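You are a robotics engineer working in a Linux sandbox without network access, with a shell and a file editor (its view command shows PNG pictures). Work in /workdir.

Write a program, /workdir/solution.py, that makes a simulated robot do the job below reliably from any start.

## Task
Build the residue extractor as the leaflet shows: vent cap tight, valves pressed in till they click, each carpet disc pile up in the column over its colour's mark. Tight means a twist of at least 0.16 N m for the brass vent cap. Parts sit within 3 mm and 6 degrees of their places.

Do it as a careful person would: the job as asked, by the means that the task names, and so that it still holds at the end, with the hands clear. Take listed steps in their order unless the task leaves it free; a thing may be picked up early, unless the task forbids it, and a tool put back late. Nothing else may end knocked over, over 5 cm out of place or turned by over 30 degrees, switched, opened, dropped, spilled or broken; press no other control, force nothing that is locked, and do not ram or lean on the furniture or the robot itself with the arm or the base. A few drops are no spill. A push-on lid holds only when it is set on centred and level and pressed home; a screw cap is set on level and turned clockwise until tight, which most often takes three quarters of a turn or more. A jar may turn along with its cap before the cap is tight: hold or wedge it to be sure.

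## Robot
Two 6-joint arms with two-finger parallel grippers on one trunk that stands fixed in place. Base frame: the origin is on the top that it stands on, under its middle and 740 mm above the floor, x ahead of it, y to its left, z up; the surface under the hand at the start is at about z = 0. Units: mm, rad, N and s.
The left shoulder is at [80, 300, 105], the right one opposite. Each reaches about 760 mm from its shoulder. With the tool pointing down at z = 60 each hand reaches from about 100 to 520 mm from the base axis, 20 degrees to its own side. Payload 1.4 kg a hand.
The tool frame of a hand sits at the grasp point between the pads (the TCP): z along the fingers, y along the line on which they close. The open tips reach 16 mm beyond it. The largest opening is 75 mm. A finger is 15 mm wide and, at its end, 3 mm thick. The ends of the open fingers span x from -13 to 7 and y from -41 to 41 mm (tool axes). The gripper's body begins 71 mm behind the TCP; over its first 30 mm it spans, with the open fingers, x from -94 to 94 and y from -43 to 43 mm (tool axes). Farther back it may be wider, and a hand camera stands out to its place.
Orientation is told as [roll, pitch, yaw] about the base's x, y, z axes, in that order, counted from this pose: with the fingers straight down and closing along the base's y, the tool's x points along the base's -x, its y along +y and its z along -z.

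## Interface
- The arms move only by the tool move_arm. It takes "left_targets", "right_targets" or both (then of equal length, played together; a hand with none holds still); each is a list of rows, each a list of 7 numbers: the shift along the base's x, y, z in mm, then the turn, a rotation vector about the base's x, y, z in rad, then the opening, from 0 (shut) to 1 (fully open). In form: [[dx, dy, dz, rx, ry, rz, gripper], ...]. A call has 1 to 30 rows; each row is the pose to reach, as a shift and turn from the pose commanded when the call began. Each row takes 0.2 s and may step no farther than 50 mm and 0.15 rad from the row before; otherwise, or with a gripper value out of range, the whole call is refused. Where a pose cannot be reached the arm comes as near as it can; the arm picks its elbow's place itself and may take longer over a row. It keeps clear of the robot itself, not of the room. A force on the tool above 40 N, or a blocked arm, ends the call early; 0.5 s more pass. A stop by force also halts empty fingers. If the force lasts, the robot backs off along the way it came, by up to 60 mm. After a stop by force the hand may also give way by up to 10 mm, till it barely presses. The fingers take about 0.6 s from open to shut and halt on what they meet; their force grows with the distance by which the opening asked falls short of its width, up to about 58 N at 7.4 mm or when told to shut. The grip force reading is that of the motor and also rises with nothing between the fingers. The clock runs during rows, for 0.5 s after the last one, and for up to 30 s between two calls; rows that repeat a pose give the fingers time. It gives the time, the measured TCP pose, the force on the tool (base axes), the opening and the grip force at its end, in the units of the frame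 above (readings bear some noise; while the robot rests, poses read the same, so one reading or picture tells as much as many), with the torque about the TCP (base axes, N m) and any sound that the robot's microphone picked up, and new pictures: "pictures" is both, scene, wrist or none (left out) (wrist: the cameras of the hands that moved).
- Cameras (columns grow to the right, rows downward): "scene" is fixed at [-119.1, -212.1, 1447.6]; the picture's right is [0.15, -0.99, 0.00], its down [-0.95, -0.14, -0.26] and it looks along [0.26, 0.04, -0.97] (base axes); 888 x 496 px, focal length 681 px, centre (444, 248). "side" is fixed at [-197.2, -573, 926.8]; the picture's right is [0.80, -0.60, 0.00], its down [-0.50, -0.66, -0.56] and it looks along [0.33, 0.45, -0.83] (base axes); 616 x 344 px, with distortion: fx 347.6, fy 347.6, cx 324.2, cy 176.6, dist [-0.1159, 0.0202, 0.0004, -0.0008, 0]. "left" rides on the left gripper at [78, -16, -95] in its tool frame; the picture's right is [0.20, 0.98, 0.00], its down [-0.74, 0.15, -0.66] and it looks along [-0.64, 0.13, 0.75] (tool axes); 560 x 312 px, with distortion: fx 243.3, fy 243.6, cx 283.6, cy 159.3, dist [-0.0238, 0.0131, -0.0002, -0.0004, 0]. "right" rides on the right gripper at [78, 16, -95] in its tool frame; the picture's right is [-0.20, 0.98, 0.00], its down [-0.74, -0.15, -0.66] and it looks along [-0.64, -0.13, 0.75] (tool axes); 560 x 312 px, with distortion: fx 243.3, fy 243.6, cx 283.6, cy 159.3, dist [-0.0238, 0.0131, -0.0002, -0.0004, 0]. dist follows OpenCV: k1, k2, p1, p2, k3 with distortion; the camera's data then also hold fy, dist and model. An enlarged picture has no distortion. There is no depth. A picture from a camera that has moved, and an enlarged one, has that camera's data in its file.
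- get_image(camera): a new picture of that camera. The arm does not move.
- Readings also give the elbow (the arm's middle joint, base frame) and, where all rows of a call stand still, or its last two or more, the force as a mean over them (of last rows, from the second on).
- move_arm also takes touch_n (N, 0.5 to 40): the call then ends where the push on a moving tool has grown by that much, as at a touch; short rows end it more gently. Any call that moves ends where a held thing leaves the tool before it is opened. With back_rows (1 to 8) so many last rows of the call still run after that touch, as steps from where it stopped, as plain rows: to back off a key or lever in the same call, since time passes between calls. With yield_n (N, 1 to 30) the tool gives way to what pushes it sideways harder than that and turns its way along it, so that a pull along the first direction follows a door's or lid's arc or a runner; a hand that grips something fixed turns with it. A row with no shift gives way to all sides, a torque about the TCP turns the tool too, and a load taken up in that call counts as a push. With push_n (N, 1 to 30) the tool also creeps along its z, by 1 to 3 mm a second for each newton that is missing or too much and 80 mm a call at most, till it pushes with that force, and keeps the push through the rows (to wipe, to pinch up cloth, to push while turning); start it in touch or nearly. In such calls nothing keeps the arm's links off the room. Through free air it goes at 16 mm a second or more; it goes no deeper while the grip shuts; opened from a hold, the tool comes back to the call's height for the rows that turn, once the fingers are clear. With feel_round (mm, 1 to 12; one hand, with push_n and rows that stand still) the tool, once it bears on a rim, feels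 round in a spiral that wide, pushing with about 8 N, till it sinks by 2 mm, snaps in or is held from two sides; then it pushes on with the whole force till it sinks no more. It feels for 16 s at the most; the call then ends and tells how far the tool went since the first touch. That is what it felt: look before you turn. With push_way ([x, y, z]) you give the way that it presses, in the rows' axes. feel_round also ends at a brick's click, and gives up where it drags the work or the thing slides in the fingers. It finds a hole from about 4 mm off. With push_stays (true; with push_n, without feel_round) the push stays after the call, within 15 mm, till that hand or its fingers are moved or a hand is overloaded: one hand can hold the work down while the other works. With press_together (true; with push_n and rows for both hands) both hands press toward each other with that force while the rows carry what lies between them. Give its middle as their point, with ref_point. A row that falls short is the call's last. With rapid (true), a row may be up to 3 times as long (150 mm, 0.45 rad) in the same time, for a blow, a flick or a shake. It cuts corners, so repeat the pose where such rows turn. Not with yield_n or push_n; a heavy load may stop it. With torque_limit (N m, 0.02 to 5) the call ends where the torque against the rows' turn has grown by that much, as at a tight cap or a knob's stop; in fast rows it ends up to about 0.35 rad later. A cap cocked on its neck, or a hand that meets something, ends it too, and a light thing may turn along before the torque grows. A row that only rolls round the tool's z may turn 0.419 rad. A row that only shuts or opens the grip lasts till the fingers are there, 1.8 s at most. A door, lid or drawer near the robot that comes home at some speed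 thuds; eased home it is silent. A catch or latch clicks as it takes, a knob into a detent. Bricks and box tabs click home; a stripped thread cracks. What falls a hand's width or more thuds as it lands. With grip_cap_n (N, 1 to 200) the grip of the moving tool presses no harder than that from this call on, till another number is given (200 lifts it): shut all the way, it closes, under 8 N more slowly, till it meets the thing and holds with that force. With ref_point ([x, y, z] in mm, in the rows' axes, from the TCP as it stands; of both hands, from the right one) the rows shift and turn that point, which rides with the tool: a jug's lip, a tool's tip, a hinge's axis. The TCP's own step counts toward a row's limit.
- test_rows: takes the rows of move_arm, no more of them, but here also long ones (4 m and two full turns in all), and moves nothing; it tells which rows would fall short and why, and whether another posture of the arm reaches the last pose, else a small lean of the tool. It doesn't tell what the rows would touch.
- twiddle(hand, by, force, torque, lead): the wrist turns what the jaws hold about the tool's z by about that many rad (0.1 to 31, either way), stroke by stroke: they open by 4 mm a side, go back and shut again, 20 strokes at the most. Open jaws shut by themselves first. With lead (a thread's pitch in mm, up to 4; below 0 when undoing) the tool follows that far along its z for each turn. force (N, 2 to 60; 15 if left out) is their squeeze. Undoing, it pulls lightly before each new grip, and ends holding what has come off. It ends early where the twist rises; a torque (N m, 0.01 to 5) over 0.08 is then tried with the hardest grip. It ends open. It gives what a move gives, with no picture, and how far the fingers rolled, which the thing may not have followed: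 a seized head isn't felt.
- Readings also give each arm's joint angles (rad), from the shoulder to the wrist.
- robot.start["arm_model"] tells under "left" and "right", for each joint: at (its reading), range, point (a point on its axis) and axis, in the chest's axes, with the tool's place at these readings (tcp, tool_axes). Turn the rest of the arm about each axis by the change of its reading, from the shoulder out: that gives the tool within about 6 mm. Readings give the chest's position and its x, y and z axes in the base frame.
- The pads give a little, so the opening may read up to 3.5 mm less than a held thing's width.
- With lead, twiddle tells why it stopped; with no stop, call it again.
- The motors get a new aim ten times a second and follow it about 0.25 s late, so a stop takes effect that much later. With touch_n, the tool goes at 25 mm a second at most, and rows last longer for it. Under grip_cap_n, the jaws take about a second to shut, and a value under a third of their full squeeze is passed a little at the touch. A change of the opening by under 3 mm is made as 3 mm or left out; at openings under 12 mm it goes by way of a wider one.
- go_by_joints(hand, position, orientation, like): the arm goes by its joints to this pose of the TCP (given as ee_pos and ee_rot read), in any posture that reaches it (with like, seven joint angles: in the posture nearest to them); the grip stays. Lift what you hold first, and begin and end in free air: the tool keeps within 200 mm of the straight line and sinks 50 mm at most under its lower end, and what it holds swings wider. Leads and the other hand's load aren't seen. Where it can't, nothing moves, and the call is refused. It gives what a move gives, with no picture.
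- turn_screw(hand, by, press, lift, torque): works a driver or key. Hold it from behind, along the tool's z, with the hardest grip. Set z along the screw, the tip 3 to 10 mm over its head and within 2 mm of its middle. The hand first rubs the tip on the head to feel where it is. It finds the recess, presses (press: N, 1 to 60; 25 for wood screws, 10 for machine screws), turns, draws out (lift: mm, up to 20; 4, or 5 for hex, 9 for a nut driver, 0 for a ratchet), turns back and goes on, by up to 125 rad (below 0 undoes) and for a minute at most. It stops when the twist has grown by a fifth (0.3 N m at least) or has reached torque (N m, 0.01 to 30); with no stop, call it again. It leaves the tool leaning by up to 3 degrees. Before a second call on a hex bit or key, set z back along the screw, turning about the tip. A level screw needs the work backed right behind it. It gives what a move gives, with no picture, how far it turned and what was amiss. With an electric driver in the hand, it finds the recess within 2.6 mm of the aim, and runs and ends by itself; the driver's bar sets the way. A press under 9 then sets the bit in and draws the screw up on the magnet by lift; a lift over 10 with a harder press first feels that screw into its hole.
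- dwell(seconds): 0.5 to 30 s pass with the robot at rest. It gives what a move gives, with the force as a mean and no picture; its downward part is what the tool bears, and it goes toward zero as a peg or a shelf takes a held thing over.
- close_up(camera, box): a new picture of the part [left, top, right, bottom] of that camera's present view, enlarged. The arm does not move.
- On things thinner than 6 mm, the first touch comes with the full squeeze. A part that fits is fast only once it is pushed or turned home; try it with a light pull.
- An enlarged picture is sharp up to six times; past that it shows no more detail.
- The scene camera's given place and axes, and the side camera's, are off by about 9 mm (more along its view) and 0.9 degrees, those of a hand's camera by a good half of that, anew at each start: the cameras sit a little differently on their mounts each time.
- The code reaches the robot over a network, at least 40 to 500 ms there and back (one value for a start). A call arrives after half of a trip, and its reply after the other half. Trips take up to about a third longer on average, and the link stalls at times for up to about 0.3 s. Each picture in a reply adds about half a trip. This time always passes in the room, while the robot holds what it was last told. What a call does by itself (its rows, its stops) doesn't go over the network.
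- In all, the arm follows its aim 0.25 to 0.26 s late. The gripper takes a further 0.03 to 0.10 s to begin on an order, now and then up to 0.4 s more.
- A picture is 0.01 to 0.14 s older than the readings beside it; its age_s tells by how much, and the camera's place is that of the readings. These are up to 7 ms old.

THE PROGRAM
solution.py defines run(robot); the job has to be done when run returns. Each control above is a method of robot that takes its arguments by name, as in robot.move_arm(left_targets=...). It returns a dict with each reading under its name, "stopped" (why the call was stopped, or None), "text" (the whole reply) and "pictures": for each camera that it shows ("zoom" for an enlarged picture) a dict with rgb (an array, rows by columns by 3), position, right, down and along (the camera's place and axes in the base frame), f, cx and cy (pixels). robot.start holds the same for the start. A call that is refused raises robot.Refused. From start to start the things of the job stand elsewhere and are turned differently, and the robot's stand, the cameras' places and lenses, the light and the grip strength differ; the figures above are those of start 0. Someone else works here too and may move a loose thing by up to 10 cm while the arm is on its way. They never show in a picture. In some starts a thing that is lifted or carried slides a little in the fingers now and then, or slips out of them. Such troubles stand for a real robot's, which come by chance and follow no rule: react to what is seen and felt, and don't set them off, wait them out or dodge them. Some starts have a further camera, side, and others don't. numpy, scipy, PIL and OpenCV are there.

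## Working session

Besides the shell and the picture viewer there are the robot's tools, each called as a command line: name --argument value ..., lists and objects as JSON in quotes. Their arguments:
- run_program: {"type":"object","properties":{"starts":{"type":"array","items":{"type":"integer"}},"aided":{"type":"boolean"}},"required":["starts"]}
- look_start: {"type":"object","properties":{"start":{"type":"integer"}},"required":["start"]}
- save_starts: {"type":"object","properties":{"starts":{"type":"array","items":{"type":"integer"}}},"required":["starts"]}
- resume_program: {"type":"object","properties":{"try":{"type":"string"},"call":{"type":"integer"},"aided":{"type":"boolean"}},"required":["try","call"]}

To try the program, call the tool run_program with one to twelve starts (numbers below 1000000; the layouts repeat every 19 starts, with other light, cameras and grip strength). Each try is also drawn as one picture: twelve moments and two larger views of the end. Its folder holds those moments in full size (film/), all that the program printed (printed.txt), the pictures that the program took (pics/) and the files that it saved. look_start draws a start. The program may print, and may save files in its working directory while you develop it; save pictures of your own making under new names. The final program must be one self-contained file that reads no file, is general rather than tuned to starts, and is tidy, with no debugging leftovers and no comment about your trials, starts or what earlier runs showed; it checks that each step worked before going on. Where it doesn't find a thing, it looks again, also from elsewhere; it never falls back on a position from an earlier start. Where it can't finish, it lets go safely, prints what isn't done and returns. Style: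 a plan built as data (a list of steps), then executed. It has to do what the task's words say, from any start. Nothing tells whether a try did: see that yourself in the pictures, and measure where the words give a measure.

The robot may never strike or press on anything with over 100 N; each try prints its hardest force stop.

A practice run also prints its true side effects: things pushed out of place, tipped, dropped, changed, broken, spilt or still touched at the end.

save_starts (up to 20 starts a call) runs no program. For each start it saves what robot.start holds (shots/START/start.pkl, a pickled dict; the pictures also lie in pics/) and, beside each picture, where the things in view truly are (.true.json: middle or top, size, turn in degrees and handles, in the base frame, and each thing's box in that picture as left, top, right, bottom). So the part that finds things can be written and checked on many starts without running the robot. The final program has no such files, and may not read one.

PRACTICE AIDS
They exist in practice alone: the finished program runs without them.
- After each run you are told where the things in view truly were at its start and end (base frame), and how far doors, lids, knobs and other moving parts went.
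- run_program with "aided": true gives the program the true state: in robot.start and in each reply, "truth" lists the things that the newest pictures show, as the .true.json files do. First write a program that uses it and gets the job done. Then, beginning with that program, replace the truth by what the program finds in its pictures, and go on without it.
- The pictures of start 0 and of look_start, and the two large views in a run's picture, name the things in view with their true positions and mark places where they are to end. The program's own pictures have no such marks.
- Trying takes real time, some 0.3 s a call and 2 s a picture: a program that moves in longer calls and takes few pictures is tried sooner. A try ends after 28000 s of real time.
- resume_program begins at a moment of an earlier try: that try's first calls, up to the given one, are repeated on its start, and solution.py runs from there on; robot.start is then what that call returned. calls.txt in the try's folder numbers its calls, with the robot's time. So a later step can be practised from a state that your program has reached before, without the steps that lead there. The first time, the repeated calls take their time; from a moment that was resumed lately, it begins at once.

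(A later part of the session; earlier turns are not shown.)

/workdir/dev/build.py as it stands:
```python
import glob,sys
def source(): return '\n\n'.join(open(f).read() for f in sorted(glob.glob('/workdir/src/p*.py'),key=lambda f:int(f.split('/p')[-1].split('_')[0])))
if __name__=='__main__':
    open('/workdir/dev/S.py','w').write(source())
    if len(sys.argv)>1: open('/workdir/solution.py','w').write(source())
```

```bash
cd /workdir; ls; cp -r src src_bak8; cat solution.py; cd dev; python build.py; wc -l ../src/*.py; ls ../runs | tail -15
```

```text
dev
pics
runs
shots
solution.py
src
src_bak1
src_bak2
src_bak3
src_bak4
src_bak5
src_bak6
src_bak7
start0
v
import sys; sys.path.insert(0,'/workdir/dev')
import d2
def run(robot): d2.go(robot)
   326 ../src/p10_scout.py
   346 ../src/p11_carry.py
   172 ../src/p12_work.py
   405 ../src/p13_fit.py
    91 ../src/p14_plan.py
   184 ../src/p1_geometry.py
   219 ../src/p2_shapes.py
   128 ../src/p3_parts.py
   390 ../src/p4_vision.py
   111 ../src/p5_body.py
   153 ../src/p6_search.py
   260 ../src/p7_hand.py
   144 ../src/p8_planner.py
   280 ../src/p9_cell.py
  3209 total
032_start299
032_start301
032_start302
033_start304
033_start305
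033_start307
033_start308
033_start311
033_start313
033_start315
033_start316
033_start317
033_start319
033_start321
033_start322
```

run_program --starts '[323,324,325,326,327,328,329,330,331,332,333,334]'

```text
start 323: the program ran to its end; ended at 3909 s after 2858 calls; force stops 0; side effects: none; picture: runs/034_start323/film.png
truly, at the start (base frame, mm): orange vial rack middle [435.0, -8.0, 31.0], turned -83.0 degrees; white extractor lid middle [452.0, -270.0, 21.0], turned -80.0 degrees; collecting vial middle [157.0, -217.0, 28.0], turned -144.0 degrees; filter column middle [489.0, 264.0, 34.0], turned -159.0 degrees; blue carpet disc middle [206.0, -507.0, 7.0], turned -50.0 degrees; collecting vial middle [134.0, -425.0, 28.0], turned 143.0 degrees; filter column middle [402.0, 263.0, 34.0], turned 126.0 degrees; yellow carpet disc middle [401.0, -402.0, 10.0], turned -180.0 degrees; collecting vial middle [139.0, -99.0, 28.0], turned 180.0 degrees; filter column middle [222.0, 36.0, 34.0], turned -166.0 degrees; red carpet disc middle [454.0, -411.0, 7.0], turned -65.0 degrees; collecting vial middle [244.0, -337.0, 28.0], turned -111.0 degrees; filter column middle [95.0, 114.0, 34.0], turned 6.0 degrees; green carpet disc middle [420.0, -458.0, 7.0], turned 37.0 degrees; teal flow valve middle [179.0, -35.0, 10.0], turned -144.0 degrees; teal flow valve middle [318.0, 69.0, 10.0], turned -85.0 degrees
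truly, at the end (base frame, mm): orange vial rack middle [289.0, -111.0, 46.0], turned -90.0 degrees; white extractor lid middle [291.0, -111.0, 101.0], turned 90.0 degrees; filter column middle [489.0, 264.0, 34.0], turned -159.0 degrees; blue carpet disc middle [206.0, -507.0, 7.0], turned -50.0 degrees; collecting vial middle [289.0, -91.0, 47.0], turned -36.0 degrees; filter column middle [402.0, 263.0, 34.0], turned 126.0 degrees; yellow carpet disc middle [401.0, -402.0, 10.0], turned -180.0 degrees; collecting vial middle [289.0, -131.0, 47.0], turned -166.0 degrees; filter column middle [222.0, 36.0, 34.0], turned -166.0 degrees; red carpet disc middle [454.0, -411.0, 7.0], turned -65.0 degrees; collecting vial middle [289.0, -51.0, 47.0], turned -88.0 degrees; filter column middle [95.0, 114.0, 34.0], turned 6.0 degrees; green carpet disc middle [420.0, -458.0, 7.0], turned 37.0 degrees; teal flow valve middle [291.0, -50.0, 127.0], turned 164.0 degrees; teal flow valve middle [291.0, -131.0, 127.0], turned 153.0 degrees; teal flow valve middle [291.0, -90.0, 127.0], turned 151.0 degrees
Trouble: no valve was found
Trouble: no valve was found
Trouble: no valve was found
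Trouble: no valve was found
Trouble: no valve was found
Trouble: no valve was found
Trouble: no valve was found
Trouble: no valve was found
Trouble: no valve was found
Trouble: no valve was found
Trouble: no valve was found
Trouble: no valve was found
Not done: set valve 4 into its port; press valve 4 in till it clicks; put column 1 into its valve; put column 2 into its valve; put column 3 into its valve; put column 4 into its valve; put the blue disc into its column; put the yellow disc into its column; put the red disc into its column; put the green disc into its column

start 324: the program ran to its end; ended at 3010 s after 2544 calls; force stops 0; side effects: none; picture: runs/034_start324/film.png
truly, at the start (base frame, mm): orange vial rack middle [410.0, 114.0, 31.0], turned 180.0 degrees; white extractor lid middle [419.0, -110.0, 21.0], turned 100.0 degrees; collecting vial middle [130.0, -394.0, 28.0], turned 101.0 degrees; filter column middle [158.0, 196.0, 34.0], turned 11.0 degrees; blue carpet disc middle [448.0, -434.0, 7.0], turned 69.0 degrees; collecting vial middle [170.0, -91.0, 28.0], turned 49.0 degrees; filter column middle [379.0, 254.0, 42.0], turned 3.0 degrees; yellow carpet disc middle [134.0, -163.0, 7.0], turned -53.0 degrees; collecting vial middle [287.0, -278.0, 28.0], turned 35.0 degrees; filter column middle [290.0, 343.0, 34.0], turned 121.0 degrees; red carpet disc middle [143.0, -348.0, 7.0], turned -48.0 degrees; collecting vial middle [456.0, -343.0, 28.0], turned 161.0 degrees; filter column middle [432.0, 38.0, 34.0], turned 137.0 degrees; green carpet disc middle [433.0, -243.0, 7.0], turned -98.0 degrees; teal flow valve middle [149.0, 14.0, 10.0], turned 5.0 degrees; teal flow valve middle [161.0, 267.0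, 10.0], turned 85.0 degrees
truly, at the end (base frame, mm): orange vial rack middle [289.0, -61.0, 46.0], turned 90.0 degrees; white extractor lid middle [290.0, -59.0, 101.0], turned 90.0 degrees; collecting vial middle [290.0, -121.0, 47.0], turned -167.0 degrees; filter column middle [291.0, -119.0, 164.0], turned -22.0 degrees; blue carpet disc middle [290.0, 1.0, 195.0], turned 130.0 degrees; filter column middle [290.0, -79.0, 164.0], turned -58.0 degrees; yellow carpet disc middle [290.0, -39.0, 195.0], turned -38.0 degrees; filter column middle [291.0, -40.0, 164.0], turned 31.0 degrees; red carpet disc middle [290.0, -78.0, 195.0], turned -76.0 degrees; collecting vial middle [290.0, -41.0, 47.0], turned -103.0 degrees; filter column middle [290.0, 0.0, 164.0], turned 109.0 degrees; green carpet disc middle [292.0, -119.0, 195.0], turned -63.0 degrees; teal flow valve middle [290.0, -39.0, 127.0], turned -129.0 degrees; teal flow valve middle [291.0, -119.0, 127.0], turned -178.0 degrees; teal flow valve middle [290.0, -79.0, 127.0], turned -141.0 degrees; teal flow valve middle [290.0, 1.0, 127.0], turned -117.0 degrees
The extractor is built.

start 325: the program ran to its end; ended at 2237 s after 1532 calls; force stops 0; side effects: none; picture: runs/034_start325/film.png
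truly, at the start (base frame, mm): orange vial rack middle [410.0, -238.0, 31.0], turned 82.0 degrees; white extractor lid middle [237.0, -538.0, 21.0], turned 179.0 degrees; collecting vial middle [188.0, -310.0, 28.0], turned -87.0 degrees; filter column middle [139.0, -23.0, 34.0], turned 78.0 degrees; blue carpet disc middle [186.0, -720.0, 7.0], turned 176.0 degrees; collecting vial middle [122.0, -234.0, 28.0], turned 43.0 degrees; filter column middle [140.0, -133.0, 34.0], turned -167.0 degrees; yellow carpet disc middle [362.0, -465.0, 7.0], turned 147.0 degrees; collecting vial middle [98.0, -640.0, 28.0], turned -83.0 degrees; filter column middle [315.0, 72.0, 34.0], turned -168.0 degrees; red carpet disc middle [487.0, -557.0, 7.0], turned -175.0 degrees; collecting vial middle [276.0, -683.0, 28.0], turned -32.0 degrees; filter column middle [479.0, 22.0, 34.0], turned -60.0 degrees; green carpet disc middle [446.0, -417.0, 7.0], turned 75.0 degrees; teal flow valve middle [199.0, -72.0, 11.0], turned -90.0 degrees; teal flow valve middle [110.0, 41.0, 10.0], turned 119.0 degrees
truly, at the end (base frame, mm): orange vial rack middle [289.0, -309.0, 46.0], turned 90.0 degrees; white extractor lid middle [290.0, -310.0, 101.0], turned 90.0 degrees; collecting vial middle [289.0, -289.0, 47.0], turned 52.0 degrees; filter column middle [290.0, -253.0, 164.0], turned 39.0 degrees; blue carpet disc middle [291.0, -256.0, 195.0], turned -78.0 degrees; collecting vial middle [289.0, -370.0, 47.0], turned 118.0 degrees; filter column middle [291.0, -370.0, 164.0], turned -165.0 degrees; yellow carpet disc middle [362.0, -465.0, 7.0], turned 147.0 degrees; collecting vial middle [289.0, -329.0, 47.0], turned -83.0 degrees; filter column middle [290.0, -290.0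, 164.0], turned 177.0 degrees; red carpet disc middle [487.0, -557.0, 7.0], turned -175.0 degrees; filter column middle [290.0, -330.0, 164.0], turned -45.0 degrees; green carpet disc middle [446.0, -417.0, 7.0], turned 75.0 degrees; teal flow valve middle [290.0, -370.0, 127.0], turned 75.0 degrees; teal flow valve middle [290.0, -330.0, 127.0], turned -159.0 degrees; teal flow valve middle [290.0, -290.0, 127.0], turned -135.0 degrees
Trouble: the right arm did not get where it was sent
Trouble: the right arm did not get where it was sent
Trouble: the right arm did not get where it was sent
Trouble: the right arm did not get where it was sent
Trouble: the right arm did not get where it was sent
Trouble: the right arm did not get where it was sent
Trouble: the right arm did not get where it was sent
Trouble: the right arm did not get where it was sent
Trouble: the right arm did not get where it was sent
Trouble: the disc is no longer where it was
Trouble: the fingers did not close on the disc as they should
Trouble: the fingers did not close on the disc as they should
Not done: put the blue disc into its column; put the yellow disc into its column; put the red disc into its column; put the green disc into its column

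start 326: the program ran to its end; ended at 1694 s after 2063 calls; force stops 0; side effects: none; picture: runs/034_start326/film.png
truly, at the start (base frame, mm): orange vial rack middle [378.0, -32.0, 31.0], turned -90.0 degrees; white extractor lid middle [425.0, -286.0, 21.0], turned -97.0 degrees; collecting vial middle [508.0, -495.0, 28.0], turned -108.0 degrees; filter column middle [230.0, 280.0, 34.0], turned -66.0 degrees; blue carpet disc middle [410.0, -442.0, 7.0], turned 85.0 degrees; collecting vial middle [121.0, -144.0, 28.0], turned -136.0 degrees; filter column middle [450.0, 74.0, 34.0], turned -19.0 degrees; yellow carpet disc middle [161.0, -423.0, 7.0], turned 132.0 degrees; collecting vial middle [503.0, -447.0, 28.0], turned 130.0 degrees; filter column middle [87.0, -2.0, 34.0], turned 123.0 degrees; red carpet disc middle [147.0, -471.0, 7.0], turned -155.0 degrees; collecting vial middle [444.0, -122.0, 28.0], turned 71.0 degrees; filter column middle [212.0, 118.0, 42.0], turned 98.0 degrees; green carpet disc middle [202.0, -393.0, 7.0], turned 66.0 degrees; teal flow valve middle [308.0, 259.0, 10.0], turned 128.0 degrees; teal flow valve middle [134.0, 201.0, 10.0], turned -168.0 degrees
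truly, at the end (base frame, mm): orange vial rack middle [289.0, -111.0, 46.0], turned -90.0 degrees; white extractor lid middle [291.0, -110.0, 101.0], turned -90.0 degrees; collecting vial middle [290.0, -171.0, 47.0], turned -79.0 degrees; filter column middle [291.0, -169.0, 164.0], turned -66.0 degrees; blue carpet disc middle [290.0, -51.0, 195.0], turned -147.0 degrees; filter column middle [290.0, -50.0, 164.0], turned -3.0 degrees; yellow carpet disc middle [290.0, -89.0, 195.0], turned 176.0 degrees; filter column middle [291.0, -130.0, 164.0], turned 62.0 degrees; red carpet disc middle [291.0, -129.0, 195.0], turned -35.0 degrees; filter column middle [291.0, -89.0, 164.0], turned 97.0 degrees; green carpet disc middle [291.0, -169.0, 195.0], turned -176.0 degrees; teal flow valve middle [291.0, -130.0, 127.0], turned -155.0 degrees; teal flow valve middle [291.0, -170.0, 127.0], turned 103.0 degrees; teal flow valve middle [290.0, -90.0, 127.0], turned 163.0 degrees; teal flow valve middle [290.0, -50.0, 127.0], turned 164.0 degrees; brass vent cap middle [290.0, -250.0, 89.0], turned -76.0 degrees
Trouble: there is no room for the fingers at the valve
The extractor is built.

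start 327: the program ran to its end; ended at 2185 s after 1773 calls; force stops 0; side effects: none; picture: runs/034_start327/film.png
truly, at the start (base frame, mm): orange vial rack middle [390.0, -235.0, 31.0], turned 91.0 degrees; white extractor lid middle [444.0, -455.0, 21.0], turned -88.0 degrees; collecting vial middle [433.0, -589.0, 28.0], turned 156.0 degrees; filter column middle [241.0, 100.0, 34.0], turned -69.0 degrees; blue carpet disc middle [440.0, -677.0, 7.0], turned -137.0 degrees; collecting vial middle [186.0, -192.0, 28.0], turned -115.0 degrees; filter column middle [439.0, 115.0, 34.0], turned -64.0 degrees; collecting vial middle [135.0, -487.0, 28.0], turned -156.0 degrees; filter column middle [93.0, -140.0, 11.0], turned 169.0 degrees; red carpet disc middle [235.0, -702.0, 7.0], turned -155.0 degrees; collecting vial middle [141.0, -293.0, 28.0], turned -168.0 degrees; filter column middle [176.0, 7.0, 11.0], turned -144.0 degrees; green carpet disc middle [374.0, -449.0, 7.0], turned 113.0 degrees; teal flow valve middle [457.0, -86.0, 10.0], turned -116.0 degrees; teal flow valve middle [135.0, -57.0, 10.0], turned 62.0 degrees; teal flow valve middle [312.0, 55.0, 10.0], turned -164.0 degrees
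truly, at the end (base frame, mm): orange vial rack middle [289.0, -311.0, 46.0], turned 90.0 degrees; white extractor lid middle [290.0, -310.0, 101.0], turned -90.0 degrees; collecting vial middle [289.0, -330.0, 47.0], turned 110.0 degrees; filter column middle [291.0, -290.0, 164.0], turned -100.0 degrees; blue carpet disc middle [291.0, -250.0, 195.0], turned -77.0 degrees; collecting vial middle [289.0, -251.0, 47.0], turned -133.0 degrees; filter column middle [291.0, -249.0, 164.0], turned -94.0 degrees; yellow carpet disc middle [293.0, -290.0, 195.0], turned -173.0 degrees; filter column middle [291.0, -330.0, 164.0], turned 176.0 degrees; red carpet disc middle [292.0, -331.0, 195.0], turned -95.0 degrees; filter column middle [291.0, -369.0, 164.0], turned 3.0 degrees; green carpet disc middle [292.0, -369.0, 195.0], turned 55.0 degrees; teal flow valve middle [290.0, -250.0, 127.0], turned 133.0 degrees; teal flow valve middle [290.0, -290.0, 127.0], turned 87.0 degrees; teal flow valve middle [290.0, -330.0, 127.0], turned 145.0 degrees; teal flow valve middle [291.0, -369.0, 127.0], turned 68.0 degrees
Trouble: the valve is no longer where it was
The extractor is built.

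start 328: the program ran to its end; ended at 1556 s after 1430 calls; force stops 0; side effects: none; picture: runs/034_start328/film.png
truly, at the start (base frame, mm): orange vial rack middle [415.0, 59.0, 31.0], turned -97.0 degrees; white extractor lid middle [431.0, -175.0, 21.0], turned -90.0 degrees; collecting vial middle [146.0, 67.0, 28.0], turned 130.0 degrees; filter column middle [249.0, 389.0, 34.0], turned 35.0 degrees; blue carpet disc middle [131.0, -77.0, 7.0], turned -13.0 degrees; collecting vial middle [33.0, -111.0, 28.0], turned 158.0 degrees; filter column middle [524.0, 270.0, 34.0], turned -41.0 degrees; yellow carpet disc middle [383.0, -380.0, 7.0], turned 119.0 degrees; collecting vial middle [348.0, -218.0, 28.0], turned 95.0 degrees; filter column middle [343.0, 348.0, 34.0], turned -126.0 degrees; red carpet disc middle [335.0, -400.0, 7.0], turned 117.0 degrees; collecting vial middle [156.0, -168.0, 28.0], turned -28.0 degrees; filter column middle [149.0, 249.0, 34.0], turned -107.0 degrees; green carpet disc middle [361.0, -143.0, 7.0], turned -59.0 degrees; teal flow valve middle [310.0, 418.0, 10.0], turned 48.0 degrees; teal flow valve middle [483.0, 57.0, 10.0], turned -7.0 degrees
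truly, at the end (base frame, mm): orange vial rack middle [289.0, -11.0, 46.0], turned -90.0 degrees; white extractor lid middle [290.0, -10.0, 101.0], turned -90.0 degrees; collecting vial middle [290.0, -30.0, 47.0], turned 146.0 degrees; filter column middle [290.0, -30.0, 164.0], turned -28.0 degrees; blue carpet disc middle [291.0, 49.0, 195.0], turned 17.0 degrees; filter column middle [290.0, 50.0, 164.0], turned -87.0 degrees; yellow carpet disc middle [291.0, 10.0, 195.0], turned -135.0 degrees; collecting vial middle [289.0, 10.0, 47.0], turned 171.0 degrees; filter column middle [290.0, 10.0, 164.0], turned 144.0 degrees; red carpet disc middle [290.0, -30.0, 195.0], turned 172.0 degrees; collecting vial middle [289.0, 49.0, 47.0], turned 49.0 degrees; filter column middle [290.0, -70.0, 164.0], turned -152.0 degrees; green carpet disc middle [290.0, -69.0, 195.0], turned -120.0 degrees; teal flow valve middle [290.0, -30.0, 127.0], turned 167.0 degrees; teal flow valve middle [290.0, -70.0, 127.0], turned 156.0 degrees; teal flow valve middle [290.0, 50.0, 127.0], turned 118.0 degrees
The extractor is built.

start 329: the program ran to its end; ended at 1916 s after 1409 calls; force stops 0; side effects: none; picture: runs/034_start329/film.png
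truly, at the start (base frame, mm): orange vial rack middle [441.0, 31.0, 31.0], turned -89.0 degrees; white extractor lid middle [435.0, -205.0, 21.0], turned -90.0 degrees; collecting vial middle [462.0, -440.0, 28.0], turned 56.0 degrees; filter column middle [230.0, 265.0, 34.0], turned 102.0 degrees; blue carpet disc middle [269.0, -347.0, 7.0], turned 78.0 degrees; collecting vial middle [244.0, -289.0, 28.0], turned 169.0 degrees; filter column middle [211.0, 146.0, 42.0], turned 37.0 degrees; collecting vial middle [309.0, -269.0, 28.0], turned -101.0 degrees; filter column middle [375.0, -28.0, 34.0], turned 25.0 degrees; red carpet disc middle [156.0, -363.0, 7.0], turned -30.0 degrees; collecting vial middle [428.0, -351.0, 28.0], turned 2.0 degrees; filter column middle [145.0, 126.0, 42.0], turned -72.0 degrees; green carpet disc middle [175.0, -144.0, 7.0], turned -128.0 degrees; teal flow valve middle [485.0, 200.0, 10.0], turned 170.0 degrees; teal flow valve middle [130.0, -110.0, 10.0], turned 75.0 degrees; teal flow valve middle [410.0, 279.0, 10.0], turned -62.0 degrees
truly, at the end (base frame, mm): orange vial rack middle [289.0, -61.0, 46.0], turned -90.0 degrees; white extractor lid middle [291.0, -59.0, 101.0], turned -90.0 degrees; filter column middle [291.0, -40.0, 164.0], turned 114.0 degrees; blue carpet disc middle [290.0, 0.0, 195.0], turned 55.0 degrees; filter column middle [291.0, -79.0, 164.0], turned 37.0 degrees; yellow carpet disc middle [291.0, -39.0, 195.0], turned -144.0 degrees; filter column middle [292.0, -120.0, 164.0], turned 9.0 degrees; red carpet disc middle [292.0, -79.0, 195.0], turned 73.0 degrees; filter column middle [290.0, 0.0, 164.0], turned -89.0 degrees; green carpet disc middle [293.0, -120.0, 195.0], turned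 -116.0 degrees; teal flow valve middle [291.0, -39.0, 127.0], turned -163.0 degrees; teal flow valve middle [291.0, 0.0, 127.0], turned -120.0 degrees; teal flow valve middle [291.0, -79.0, 127.0], turned 161.0 degrees; teal flow valve middle [291.0, -120.0, 127.0], turned -178.0 degrees; brass vent cap middle [290.0, -200.0, 89.0], turned -12.0 degrees; disc stand middle [290.0, -380.0, 9.0], turned -90.0 degrees
Trouble: the left arm was stopped: stopped in row 5 (left hand): the held thing left the tool; the commanded pose is now the measured one
Trouble: the left arm did not get where it was sent
The extractor is built.

start 330: the program ran to its end; ended at 1925 s after 2017 calls; force stops 0; side effects: none; picture: runs/034_start330/film.png
truly, at the start (base frame, mm): orange vial rack middle [446.0, 66.0, 31.0], turned -86.0 degrees; white extractor lid middle [421.0, -144.0, 21.0], turned -71.0 degrees; collecting vial middle [133.0, -193.0, 28.0], turned -26.0 degrees; filter column middle [466.0, 276.0, 34.0], turned -139.0 degrees; blue carpet disc middle [283.0, -282.0, 7.0], turned 171.0 degrees; collecting vial middle [184.0, -95.0, 28.0], turned 171.0 degrees; filter column middle [370.0, 344.0, 34.0], turned -167.0 degrees; yellow carpet disc middle [313.0, -424.0, 7.0], turned 170.0 degrees; collecting vial middle [465.0, -342.0, 28.0], turned -37.0 degrees; filter column middle [155.0, 352.0, 34.0], turned 23.0 degrees; red carpet disc middle [224.0, -366.0, 11.0], turned -107.0 degrees; collecting vial middle [466.0, -406.0, 28.0], turned -50.0 degrees; filter column middle [210.0, 374.0, 34.0], turned 157.0 degrees; green carpet disc middle [180.0, -190.0, 7.0], turned 35.0 degrees; teal flow valve middle [573.0, 314.0, 10.0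], turned 105.0 degrees; teal flow valve middle [149.0, 164.0, 10.0], turned -176.0 degrees
truly, at the end (base frame, mm): orange vial rack middle [289.0, -11.0, 46.0], turned -90.0 degrees; white extractor lid middle [290.0, -10.0, 101.0], turned -90.0 degrees; collecting vial middle [289.0, -72.0, 47.0], turned 35.0 degrees; filter column middle [290.0, 50.0, 164.0], turned 177.0 degrees; blue carpet disc middle [290.0, 50.0, 195.0], turned -144.0 degrees; collecting vial middle [289.0, 49.0, 47.0], turned 155.0 degrees; filter column middle [291.0, 10.0, 164.0], turned 89.0 degrees; yellow carpet disc middle [291.0, 11.0, 195.0], turned -98.0 degrees; collecting vial middle [289.0, -31.0, 47.0], turned 48.0 degrees; filter column middle [290.0, -69.0, 164.0], turned 163.0 degrees; red carpet disc middle [290.0, -30.0, 195.0], turned 57.0 degrees; filter column middle [290.0, -30.0, 164.0], turned 22.0 degrees; green carpet disc middle [290.0, -69.0, 195.0], turned 80.0 degrees; teal flow valve middle [290.0, 50.0, 127.0], turned 117.0 degrees; teal flow valve middle [290.0, -30.0, 127.0], turned -176.0 degrees; teal flow valve middle [290.0, 10.0, 127.0], turned -162.0 degrees
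Trouble: the left arm did not get where it was sent
Trouble: the disc has slid too far in the fingers
The extractor is built.

start 331: the program ran to its end; ended at 2128 s after 1793 calls; force stops 0; side effects: none; picture: runs/034_start331/film.png
truly, at the start (base frame, mm): orange vial rack middle [437.0, -26.0, 31.0], turned -93.0 degrees; white extractor lid middle [435.0, -255.0, 21.0], turned -90.0 degrees; collecting vial middle [133.0, 16.0, 28.0], turned 56.0 degrees; filter column middle [187.0, 57.0, 34.0], turned -22.0 degrees; blue carpet disc middle [409.0, -479.0, 7.0], turned 37.0 degrees; collecting vial middle [540.0, -438.0, 28.0], turned 14.0 degrees; filter column middle [317.0, 61.0, 34.0], turned -161.0 degrees; yellow carpet disc middle [134.0, -286.0, 7.0], turned 165.0 degrees; collecting vial middle [368.0, -182.0, 28.0], turned -164.0 degrees; filter column middle [126.0, 202.0, 34.0], turned 21.0 degrees; red carpet disc middle [162.0, -401.0, 7.0], turned -133.0 degrees; collecting vial middle [248.0, -326.0, 28.0], turned -26.0 degrees; filter column middle [508.0, 131.0, 34.0], turned -87.0 degrees; green carpet disc middle [197.0, -213.0, 7.0], turned 5.0 degrees; teal flow valve middle [373.0, -57.0, 10.0], turned 178.0 degrees; teal flow valve middle [546.0, 240.0, 10.0], turned -49.0 degrees
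truly, at the end (base frame, mm): orange vial rack middle [289.0, -110.0, 46.0], turned -90.0 degrees; white extractor lid middle [290.0, -111.0, 101.0], turned -90.0 degrees; filter column middle [291.0, -91.0, 164.0], turned -21.0 degrees; blue carpet disc middle [291.0, -51.0, 195.0], turned 114.0 degrees; filter column middle [290.0, -51.0, 164.0], turned -177.0 degrees; yellow carpet disc middle [291.0, -91.0, 195.0], turned 102.0 degrees; filter column middle [290.0, -170.0, 164.0], turned -55.0 degrees; red carpet disc middle [292.0, -131.0, 195.0], turned -120.0 degrees; filter column middle [291.0, -131.0, 164.0], turned -166.0 degrees; green carpet disc middle [290.0, -170.0, 195.0], turned 66.0 degrees; teal flow valve middle [291.0, -131.0, 127.0], turned -141.0 degrees; teal flow valve middle [291.0, -51.0, 127.0], turned 146.0 degrees; teal flow valve middle [290.0, -91.0, 127.0], turned -175.0 degrees; teal flow valve middle [290.0, -170.0, 127.0], turned 147.0 degrees; brass vent cap middle [290.0, -250.0, 89.0], turned -107.0 degrees; disc stand middle [274.0, -423.0, 9.0], turned -100.0 degrees
Trouble: the rack is no longer where it was
The extractor is built.

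start 332: the program ran to its end; ended at 2327 s after 1675 calls; force stops 0; side effects: none; picture: runs/034_start332/film.png
truly, at the start (base frame, mm): orange vial rack middle [432.0, -15.0, 31.0], turned -89.0 degrees; white extractor lid middle [457.0, -232.0, 21.0], turned -91.0 degrees; collecting vial middle [121.0, -482.0, 28.0], turned 124.0 degrees; filter column middle [179.0, 11.0, 34.0], turned -163.0 degrees; blue carpet disc middle [388.0, -386.0, 10.0], turned 128.0 degrees; collecting vial middle [287.0, -330.0, 28.0], turned 164.0 degrees; filter column middle [424.0, 269.0, 34.0], turned 172.0 degrees; yellow carpet disc middle [329.0, -371.0, 11.0], turned 111.0 degrees; collecting vial middle [158.0, -93.0, 28.0], turned -88.0 degrees; filter column middle [257.0, 53.0, 34.0], turned 78.0 degrees; red carpet disc middle [199.0, -341.0, 7.0], turned 65.0 degrees; collecting vial middle [510.0, -376.0, 28.0], turned -65.0 degrees; filter column middle [175.0, -44.0, 34.0], turned 156.0 degrees; green carpet disc middle [262.0, -474.0, 7.0], turned 156.0 degrees; teal flow valve middle [466.0, 159.0, 10.0], turned 62.0 degrees; teal flow valve middle [106.0, 7.0, 10.0], turned 129.0 degrees
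truly, at the end (base frame, mm): orange vial rack middle [289.0, -111.0, 46.0], turned -90.0 degrees; white extractor lid middle [290.0, -109.0, 101.0], turned -90.0 degrees; filter column middle [290.0, -129.0, 164.0], turned -161.0 degrees; blue carpet disc middle [295.0, -53.0, 195.0], turned 173.0 degrees; filter column middle [289.0, -88.0, 164.0], turned 98.0 degrees; yellow carpet disc middle [289.0, -87.0, 195.0], turned 127.0 degrees; filter column middle [293.0, -51.0, 164.0], turned 66.0 degrees; red carpet disc middle [290.0, -129.0, 195.0], turned 156.0 degrees; filter column middle [291.0, -169.0, 164.0], turned 158.0 degrees; green carpet disc middle [292.0, -169.0, 195.0], turned -126.0 degrees; teal flow valve middle [290.0, -129.0, 127.0], turned 163.0 degrees; teal flow valve middle [290.0, -169.0, 127.0], turned -150.0 degrees; teal flow valve middle [290.0, -89.0, 127.0], turned 165.0 degrees; teal flow valve middle [291.0, -50.0, 127.0], turned 122.0 degrees; brass vent cap middle [290.0, -250.0, 89.0], turned -168.0 degrees; disc stand middle [276.0, -408.0, 9.0], turned -83.0 degrees
Trouble: the disc does not sit right
Trouble: the fingers did not close on the disc as they should
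Trouble: the disc is no longer where it was
The extractor is built.

start 333: the program ran to its end; ended at 3872 s after 3109 calls; force stops 0; side effects: none; picture: runs/034_start333/film.png
truly, at the start (base frame, mm): orange vial rack middle [442.0, -125.0, 31.0], turned -92.0 degrees; white extractor lid middle [399.0, -394.0, 21.0], turned -91.0 degrees; collecting vial middle [137.0, -106.0, 28.0], turned 62.0 degrees; filter column middle [367.0, -47.0, 34.0], turned -162.0 degrees; blue carpet disc middle [256.0, -437.0, 7.0], turned 112.0 degrees; collecting vial middle [84.0, -559.0, 28.0], turned -135.0 degrees; filter column middle [344.0, 196.0, 34.0], turned -109.0 degrees; yellow carpet disc middle [207.0, -599.0, 7.0], turned 64.0 degrees; collecting vial middle [311.0, -598.0, 28.0], turned 70.0 degrees; filter column middle [64.0, -79.0, 34.0], turned 68.0 degrees; red carpet disc middle [146.0, -364.0, 7.0], turned -116.0 degrees; collecting vial middle [124.0, -131.0, 11.0], turned -92.0 degrees; filter column middle [181.0, -52.0, 34.0], turned -66.0 degrees; green carpet disc middle [453.0, -556.0, 7.0], turned -73.0 degrees; teal flow valve middle [463.0, 33.0, 10.0], turned 99.0 degrees; teal flow valve middle [371.0, -175.0, 10.0], turned 98.0 degrees
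truly, at the end (base frame, mm): orange vial rack middle [289.0, -211.0, 46.0], turned -90.0 degrees; white extractor lid middle [291.0, -210.0, 101.0], turned 90.0 degrees; filter column middle [291.0, -270.0, 164.0], turned -131.0 degrees; blue carpet disc middle [291.0, -150.0, 195.0], turned -102.0 degrees; filter column middle [291.0, -190.0, 164.0], turned -108.0 degrees; yellow carpet disc middle [207.0, -599.0, 7.0], turned 64.0 degrees; collecting vial middle [290.0, -231.0, 47.0], turned -155.0 degrees; filter column middle [291.0, -229.0, 164.0], turned 10.0 degrees; red carpet disc middle [146.0, -364.0, 7.0], turned -116.0 degrees; collecting vial middle [289.0, -271.0, 47.0], turned -133.0 degrees; filter column middle [290.0, -150.0, 164.0], turned -51.0 degrees; green carpet disc middle [453.0, -556.0, 7.0], turned -73.0 degrees; teal flow valve middle [291.0, -150.0, 127.0], turned 104.0 degrees; brass vent cap middle [290.0, -350.0, 89.0], turned 117.0 degrees; disc stand middle [222.0, -467.0, 9.0], turned -112.0 degrees; residue extractor middle [278.0, -240.0, 46.0], turned -90.0 degrees
Trouble: the disc does not sit right
Trouble: the fingers did not close on the disc as they should
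Trouble: the disc is no longer where it was
Trouble: the disc is no longer where it was
Trouble: no disc was found
Trouble: no disc was found
Trouble: no disc was found
Trouble: no disc was found
Trouble: no disc was found
Trouble: no disc was found
Not done: put the blue disc into its column; put the yellow disc into its column; put the red disc into its column; put the green disc into its column

start 334: the program ran to its end; ended at 2112 s after 1978 calls; force stops 0; side effects: none; picture: runs/034_start334/film.png
truly, at the start (base frame, mm): orange vial rack middle [423.0, -260.0, 31.0], turned -80.0 degrees; white extractor lid middle [441.0, -474.0, 21.0], turned -90.0 degrees; collecting vial middle [562.0, -671.0, 28.0], turned 160.0 degrees; filter column middle [227.0, -147.0, 34.0], turned -173.0 degrees; blue carpet disc middle [347.0, -621.0, 15.0], turned -5.0 degrees; collecting vial middle [326.0, -565.0, 28.0], turned -148.0 degrees; filter column middle [220.0, -46.0, 42.0], turned -128.0 degrees; yellow carpet disc middle [208.0, -502.0, 7.0], turned -104.0 degrees; collecting vial middle [75.0, -544.0, 28.0], turned 63.0 degrees; filter column middle [89.0, -84.0, 34.0], turned -162.0 degrees; red carpet disc middle [129.0, -425.0, 7.0], turned 72.0 degrees; collecting vial middle [130.0, -563.0, 28.0], turned 122.0 degrees; filter column middle [462.0, -88.0, 34.0], turned -40.0 degrees; green carpet disc middle [366.0, -417.0, 7.0], turned -153.0 degrees; teal flow valve middle [135.0, 24.0, 10.0], turned -147.0 degrees; teal flow valve middle [162.0, -372.0, 10.0], turned 175.0 degrees
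truly, at the end (base frame, mm): orange vial rack middle [289.0, -311.0, 46.0], turned -90.0 degrees; white extractor lid middle [291.0, -310.0, 101.0], turned -90.0 degrees; collecting vial middle [290.0, -371.0, 47.0], turned 144.0 degrees; filter column middle [291.0, -370.0, 164.0], turned -143.0 degrees; blue carpet disc middle [291.0, -250.0, 195.0], turned 33.0 degrees; collecting vial middle [289.0, -291.0, 47.0], turned -16.0 degrees; filter column middle [291.0, -250.0, 164.0], turned -175.0 degrees; yellow carpet disc middle [291.0, -292.0, 195.0], turned -48.0 degrees; collecting vial middle [289.0, -251.0, 47.0], turned 153.0 degrees; filter column middle [292.0, -331.0, 164.0], turned 167.0 degrees; red carpet disc middle [292.0, -331.0, 195.0], turned 147.0 degrees; collecting vial middle [289.0, -331.0, 47.0], turned 105.0 degrees; filter column middle [291.0, -291.0, 164.0], turned -25.0 degrees; green carpet disc middle [292.0, -369.0, 195.0], turned -94.0 degrees; teal flow valve middle [291.0, -290.0, 127.0], turned -147.0 degrees; teal flow valve middle [291.0, -330.0, 127.0], turned -142.0 degrees
Trouble: the vial is no longer where it was
Trouble: the fingers have missed the disc
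The extractor is built.
```

```bash
cd /workdir; for s in 323 325 332 333; do echo "== $s"; grep -n "PICK\|TROUBLE\|=====\|MISTAKEN" runs/034_start$s/out.txt | cut -c1-170 | tail -32; done
```

```text
== 323
903:[999 1181s]   PICK right valve@[174,-36,10] final lean 48 h 23 cost 0.09 1.90
950:[1043 1247s] ===== set valve 2 into its port cpu 149.02
951:[1043 1247s]   PICK left valve@[153,98,9] final lean 80 h 27 cost 0.82 2.32
988:[1097 1328s] ===== set valve 3 into its port cpu 151.94
989:[1168 1328s]   PICK left valve@[315,64,9] to T[ 400.  -143.     9.5]z[-0. -1.  0.] lean 128 h 27 cost 0.10 0.07
1010:[1190 1378s] ===== set valve 3 into its port cpu 158.50
1011:[1190 1378s]   PICK right valve@[404,-160,9] final lean 56 h 27 cost 0.24 0.97
1047:[1232 1444s] ===== set valve 4 into its port cpu 162.16
1170:[1386 1678s]   TROUBLE no valve was found
1171:[1386 1678s] ===== set valve 4 into its port cpu 181.61
1290:[1529 1897s]   TROUBLE no valve was found
1291:[1529 1897s] ===== set valve 4 into its port cpu 194.51
1398:[1664 2103s]   TROUBLE no valve was found
1399:[1664 2103s] ===== set valve 4 into its port cpu 206.23
1526:[1794 2302s]   TROUBLE no valve was found
1527:[1794 2302s] ===== set valve 4 into its port cpu 220.36
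1634:[1924 2508s]   TROUBLE no valve was found
1635:[1924 2508s] ===== set valve 4 into its port cpu 234.42
1737:[2066 2710s]   TROUBLE no valve was found
1738:[2066 2710s] ===== set valve 4 into its port cpu 250.47
1853:[2189 2885s]   TROUBLE no valve was found
1854:[2189 2885s] ===== set valve 4 into its port cpu 264.50
1962:[2321 3086s]   TROUBLE no valve was found
1963:[2321 3086s] ===== set valve 4 into its port cpu 275.61
2087:[2449 3288s]   TROUBLE no valve was found
2088:[2449 3288s] ===== set valve 4 into its port cpu 290.19
2209:[2594 3509s]   TROUBLE no valve was found
2210:[2594 3509s] ===== set valve 4 into its port cpu 306.19
2310:[2727 3698s]   TROUBLE no valve was found
2311:[2727 3698s] ===== set valve 4 into its port cpu 320.50
2429:[2851 3896s]   TROUBLE no valve was found
2430:[2851 3896s] ===== set valve 4 into its port cpu 333.93
== 325
1107:[1326 1772s]   MISTAKEN disc@[289,-253,200]
1114:[1330 1777s]   MISTAKEN disc@[288,-254,198]
1130:[1342 1807s]   TROUBLE the right arm did not get where it was sent
1131:[1342 1807s] ===== put the blue disc into its column cpu 148.40
1136:[1353 1838s]   TROUBLE the right arm did not get where it was sent
1137:[1353 1838s] ===== put the blue disc into its column cpu 149.06
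1142:[1364 1868s]   TROUBLE the right arm did not get where it was sent
1143:[1364 1868s] ===== put the blue disc into its column cpu 149.67
1148:[1375 1899s]   TROUBLE the right arm did not get where it was sent
1149:[1375 1899s] ===== put the blue disc into its column cpu 150.28
1154:[1386 1929s]   TROUBLE the right arm did not get where it was sent
1155:[1386 1929s] ===== put the blue disc into its column cpu 150.91
1171:[1401 1964s]   TROUBLE the right arm did not get where it was sent
1172:[1401 1964s] ===== put the blue disc into its column cpu 151.96
1177:[1412 1995s]   TROUBLE the right arm did not get where it was sent
1178:[1412 1995s] ===== put the blue disc into its column cpu 153.01
1183:[1423 2025s]   TROUBLE the right arm did not get where it was sent
1184:[1423 2025s] ===== put the blue disc into its column cpu 153.99
1189:[1434 2056s]   TROUBLE the right arm did not get where it was sent
1190:[1434 2056s] ===== put the blue disc into its column cpu 154.96
1216:[1450 2079s]   PICK right disc@[287,-253,195] final lean 24 h 10 cost 2.17 3.28
1223:[1454 2091s]   MISTAKEN disc@[288,-254,198]
1225:[1454 2091s]   TROUBLE the disc is no longer where it was
1226:[1454 2091s] ===== put the blue disc into its column cpu 162.00
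1249:[1466 2112s]   MISTAKEN disc@[288,-254,198]
1253:[1466 2112s]   PICK left disc@[288,-253,197] final lean 88 h 10 cost 1.51 3.90
1256:[1475 2136s]   MISTAKEN disc@[288,-252,198]
1262:[1495 2168s]   TROUBLE the fingers did not close on the disc as they should
1263:[1495 2168s] ===== put the blue disc into its column cpu 169.20
1289:[1512 2190s]   PICK left disc@[287,-252,194] final lean 64 h 10 cost 2.28 4.15
1294:[1524 2222s]   TROUBLE the fingers did not close on the disc as they should
1295:[1524 2222s] ===== put the blue disc into its column cpu 177.15
== 332
822:[701 1142s] ===== set valve 4 into its port cpu 123.42
823:[816 1142s]   PICK left valve@[105,8,10] to T[280.  263.    9.5]z[0. 1. 0.] lean 80 h 23 cost 1.97 0.13
838:[835 1202s] ===== set valve 4 into its port cpu 130.33
839:[835 1202s]   PICK left valve@[284,282,9] final lean 56 h 27 cost 0.12 1.08
887:[887 1273s] ===== put column 1 into its valve cpu 133.68
888:[887 1273s]   PICK right column@[255,56,33] final lean 32 h 60.50 cost 0.00 0.00
955:[928 1330s] ===== put column 2 into its valve cpu 137.09
956:[928 1330s]   PICK left column@[421,275,33] final lean 32 h 60.50 cost 0.00 0.02
1028:[978 1396s] ===== put column 3 into its valve cpu 140.85
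1029:[978 1396s]   PICK right column@[177,13,33] final lean 32 h 60.50 cost 0.00 0.12
1096:[1020 1460s] ===== put column 4 into its valve cpu 149.39
1097:[1020 1460s]   PICK right column@[173,-41,32] final lean 48 h 60.50 cost 0.00 0.28
1150:[1059 1520s] ===== put the blue disc into its column cpu 153.64
1151:[1059 1520s]   PICK right disc@[392,-382,9] final lean 24 h 10 cost 0.14 1.85
1188:[1097 1577s]   MISTAKEN disc@[291,-45,198]
1209:[1108 1598s]   TROUBLE the disc does not sit right
1210:[1108 1598s] ===== put the blue disc into its column cpu 159.18
1222:[1116 1613s]   MISTAKEN disc@[290,-46,198]
1237:[1120 1619s]   PICK left disc@[288,-46,194] final lean 24 h 10 cost 1.16 2.09
1247:[1131 1652s]   TROUBLE the fingers did not close on the disc as they should
1248:[1131 1652s] ===== put the blue disc into its column cpu 170.28
1272:[1146 1676s] ===== put the blue disc into its column cpu 171.75
1453:[1340 1940s] ===== put the yellow disc into its column cpu 195.83
1454:[1346 1940s]   PICK right disc@[333,-368,8] final lean 24 h 10 cost 1.68 1.85
1462:[1352 1956s]   TROUBLE the disc is no longer where it was
1463:[1352 1956s] ===== put the yellow disc into its column cpu 201.10
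1594:[1489 2122s]   PICK right disc@[332,-371,8] final lean 24 h 10 cost 1.11 1.85
1640:[1525 2183s] ===== put the red disc into its column cpu 224.54
1641:[1594 2193s]   PICK right disc@[202,-339,6] final lean 24 h 10 cost 0.08 1.86
1695:[1634 2258s] ===== put the green disc into its column cpu 228.56
1696:[1634 2258s]   PICK right disc@[267,-472,6] final lean 24 h 10 cost 0.00 1.90
1742:[1669 2311s] ===== END cpu 232.07
== 333
1188:[1483 1659s] ===== put the blue disc into its column cpu 166.80
1189:[1574 1659s]   PICK right disc@[245,-436,7] to T[ 420.  -125.9   11.6]z[ 0.    0.98 -0.17] lean 136 h 2.50 cost 1.90 1.70
1205:[1597 1731s] ===== put the blue disc into its column cpu 179.86
1207:[1603 1731s]   PICK right disc@[421,-120,10] final lean 64 h 10 cost 0.14 3.43
1256:[1646 1795s]   MISTAKEN disc@[283,-149,197]
1276:[1656 1814s]   TROUBLE the disc does not sit right
1277:[1656 1814s] ===== put the blue disc into its column cpu 186.72
1291:[1666 1838s]   MISTAKEN disc@[284,-149,197]
1303:[1693 1843s]   PICK left disc@[284,-149,197] final lean 88 h 10 cost 1.10 3.89
1307:[1702 1872s]   MISTAKEN disc@[283,-149,197]
1310:[1711 1884s]   MISTAKEN disc@[283,-149,197]
1315:[1721 1896s]   TROUBLE the fingers did not close on the disc as they should
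1316:[1721 1896s] ===== put the blue disc into its column cpu 194.47
1338:[1735 1917s] ===== put the blue disc into its column cpu 195.49
1512:[1925 2156s]   PICK right disc@[28,-640,10] final lean 88 h 10 cost 0.00 4.97
1519:[1932 2170s]   TROUBLE the disc is no longer where it was
1520:[1932 2170s] ===== put the blue disc into its column cpu 225.53
1566:[2004 2215s]   PICK right disc@[150,-639,11] final lean 88 h 10 cost 0.00 4.97
1573:[2011 2231s]   TROUBLE the disc is no longer where it was
1574:[2011 2231s] ===== put the blue disc into its column cpu 240.68
1852:[2329 2660s]   TROUBLE no disc was found
1853:[2329 2660s] ===== put the blue disc into its column cpu 284.15
1994:[2486 2907s]   TROUBLE no disc was found
1995:[2486 2907s] ===== put the blue disc into its column cpu 304.04
2121:[2643 3127s]   TROUBLE no disc was found
2122:[2643 3127s] ===== put the blue disc into its column cpu 327.23
2255:[2801 3386s]   TROUBLE no disc was found
2256:[2801 3386s] ===== put the blue disc into its column cpu 349.49
2389:[2948 3613s]   TROUBLE no disc was found
2390:[2948 3613s] ===== put the blue disc into its column cpu 368.98
2519:[3102 3856s]   TROUBLE no disc was found
2520:[3102 3856s] ===== put the blue disc into its column cpu 388.70
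```

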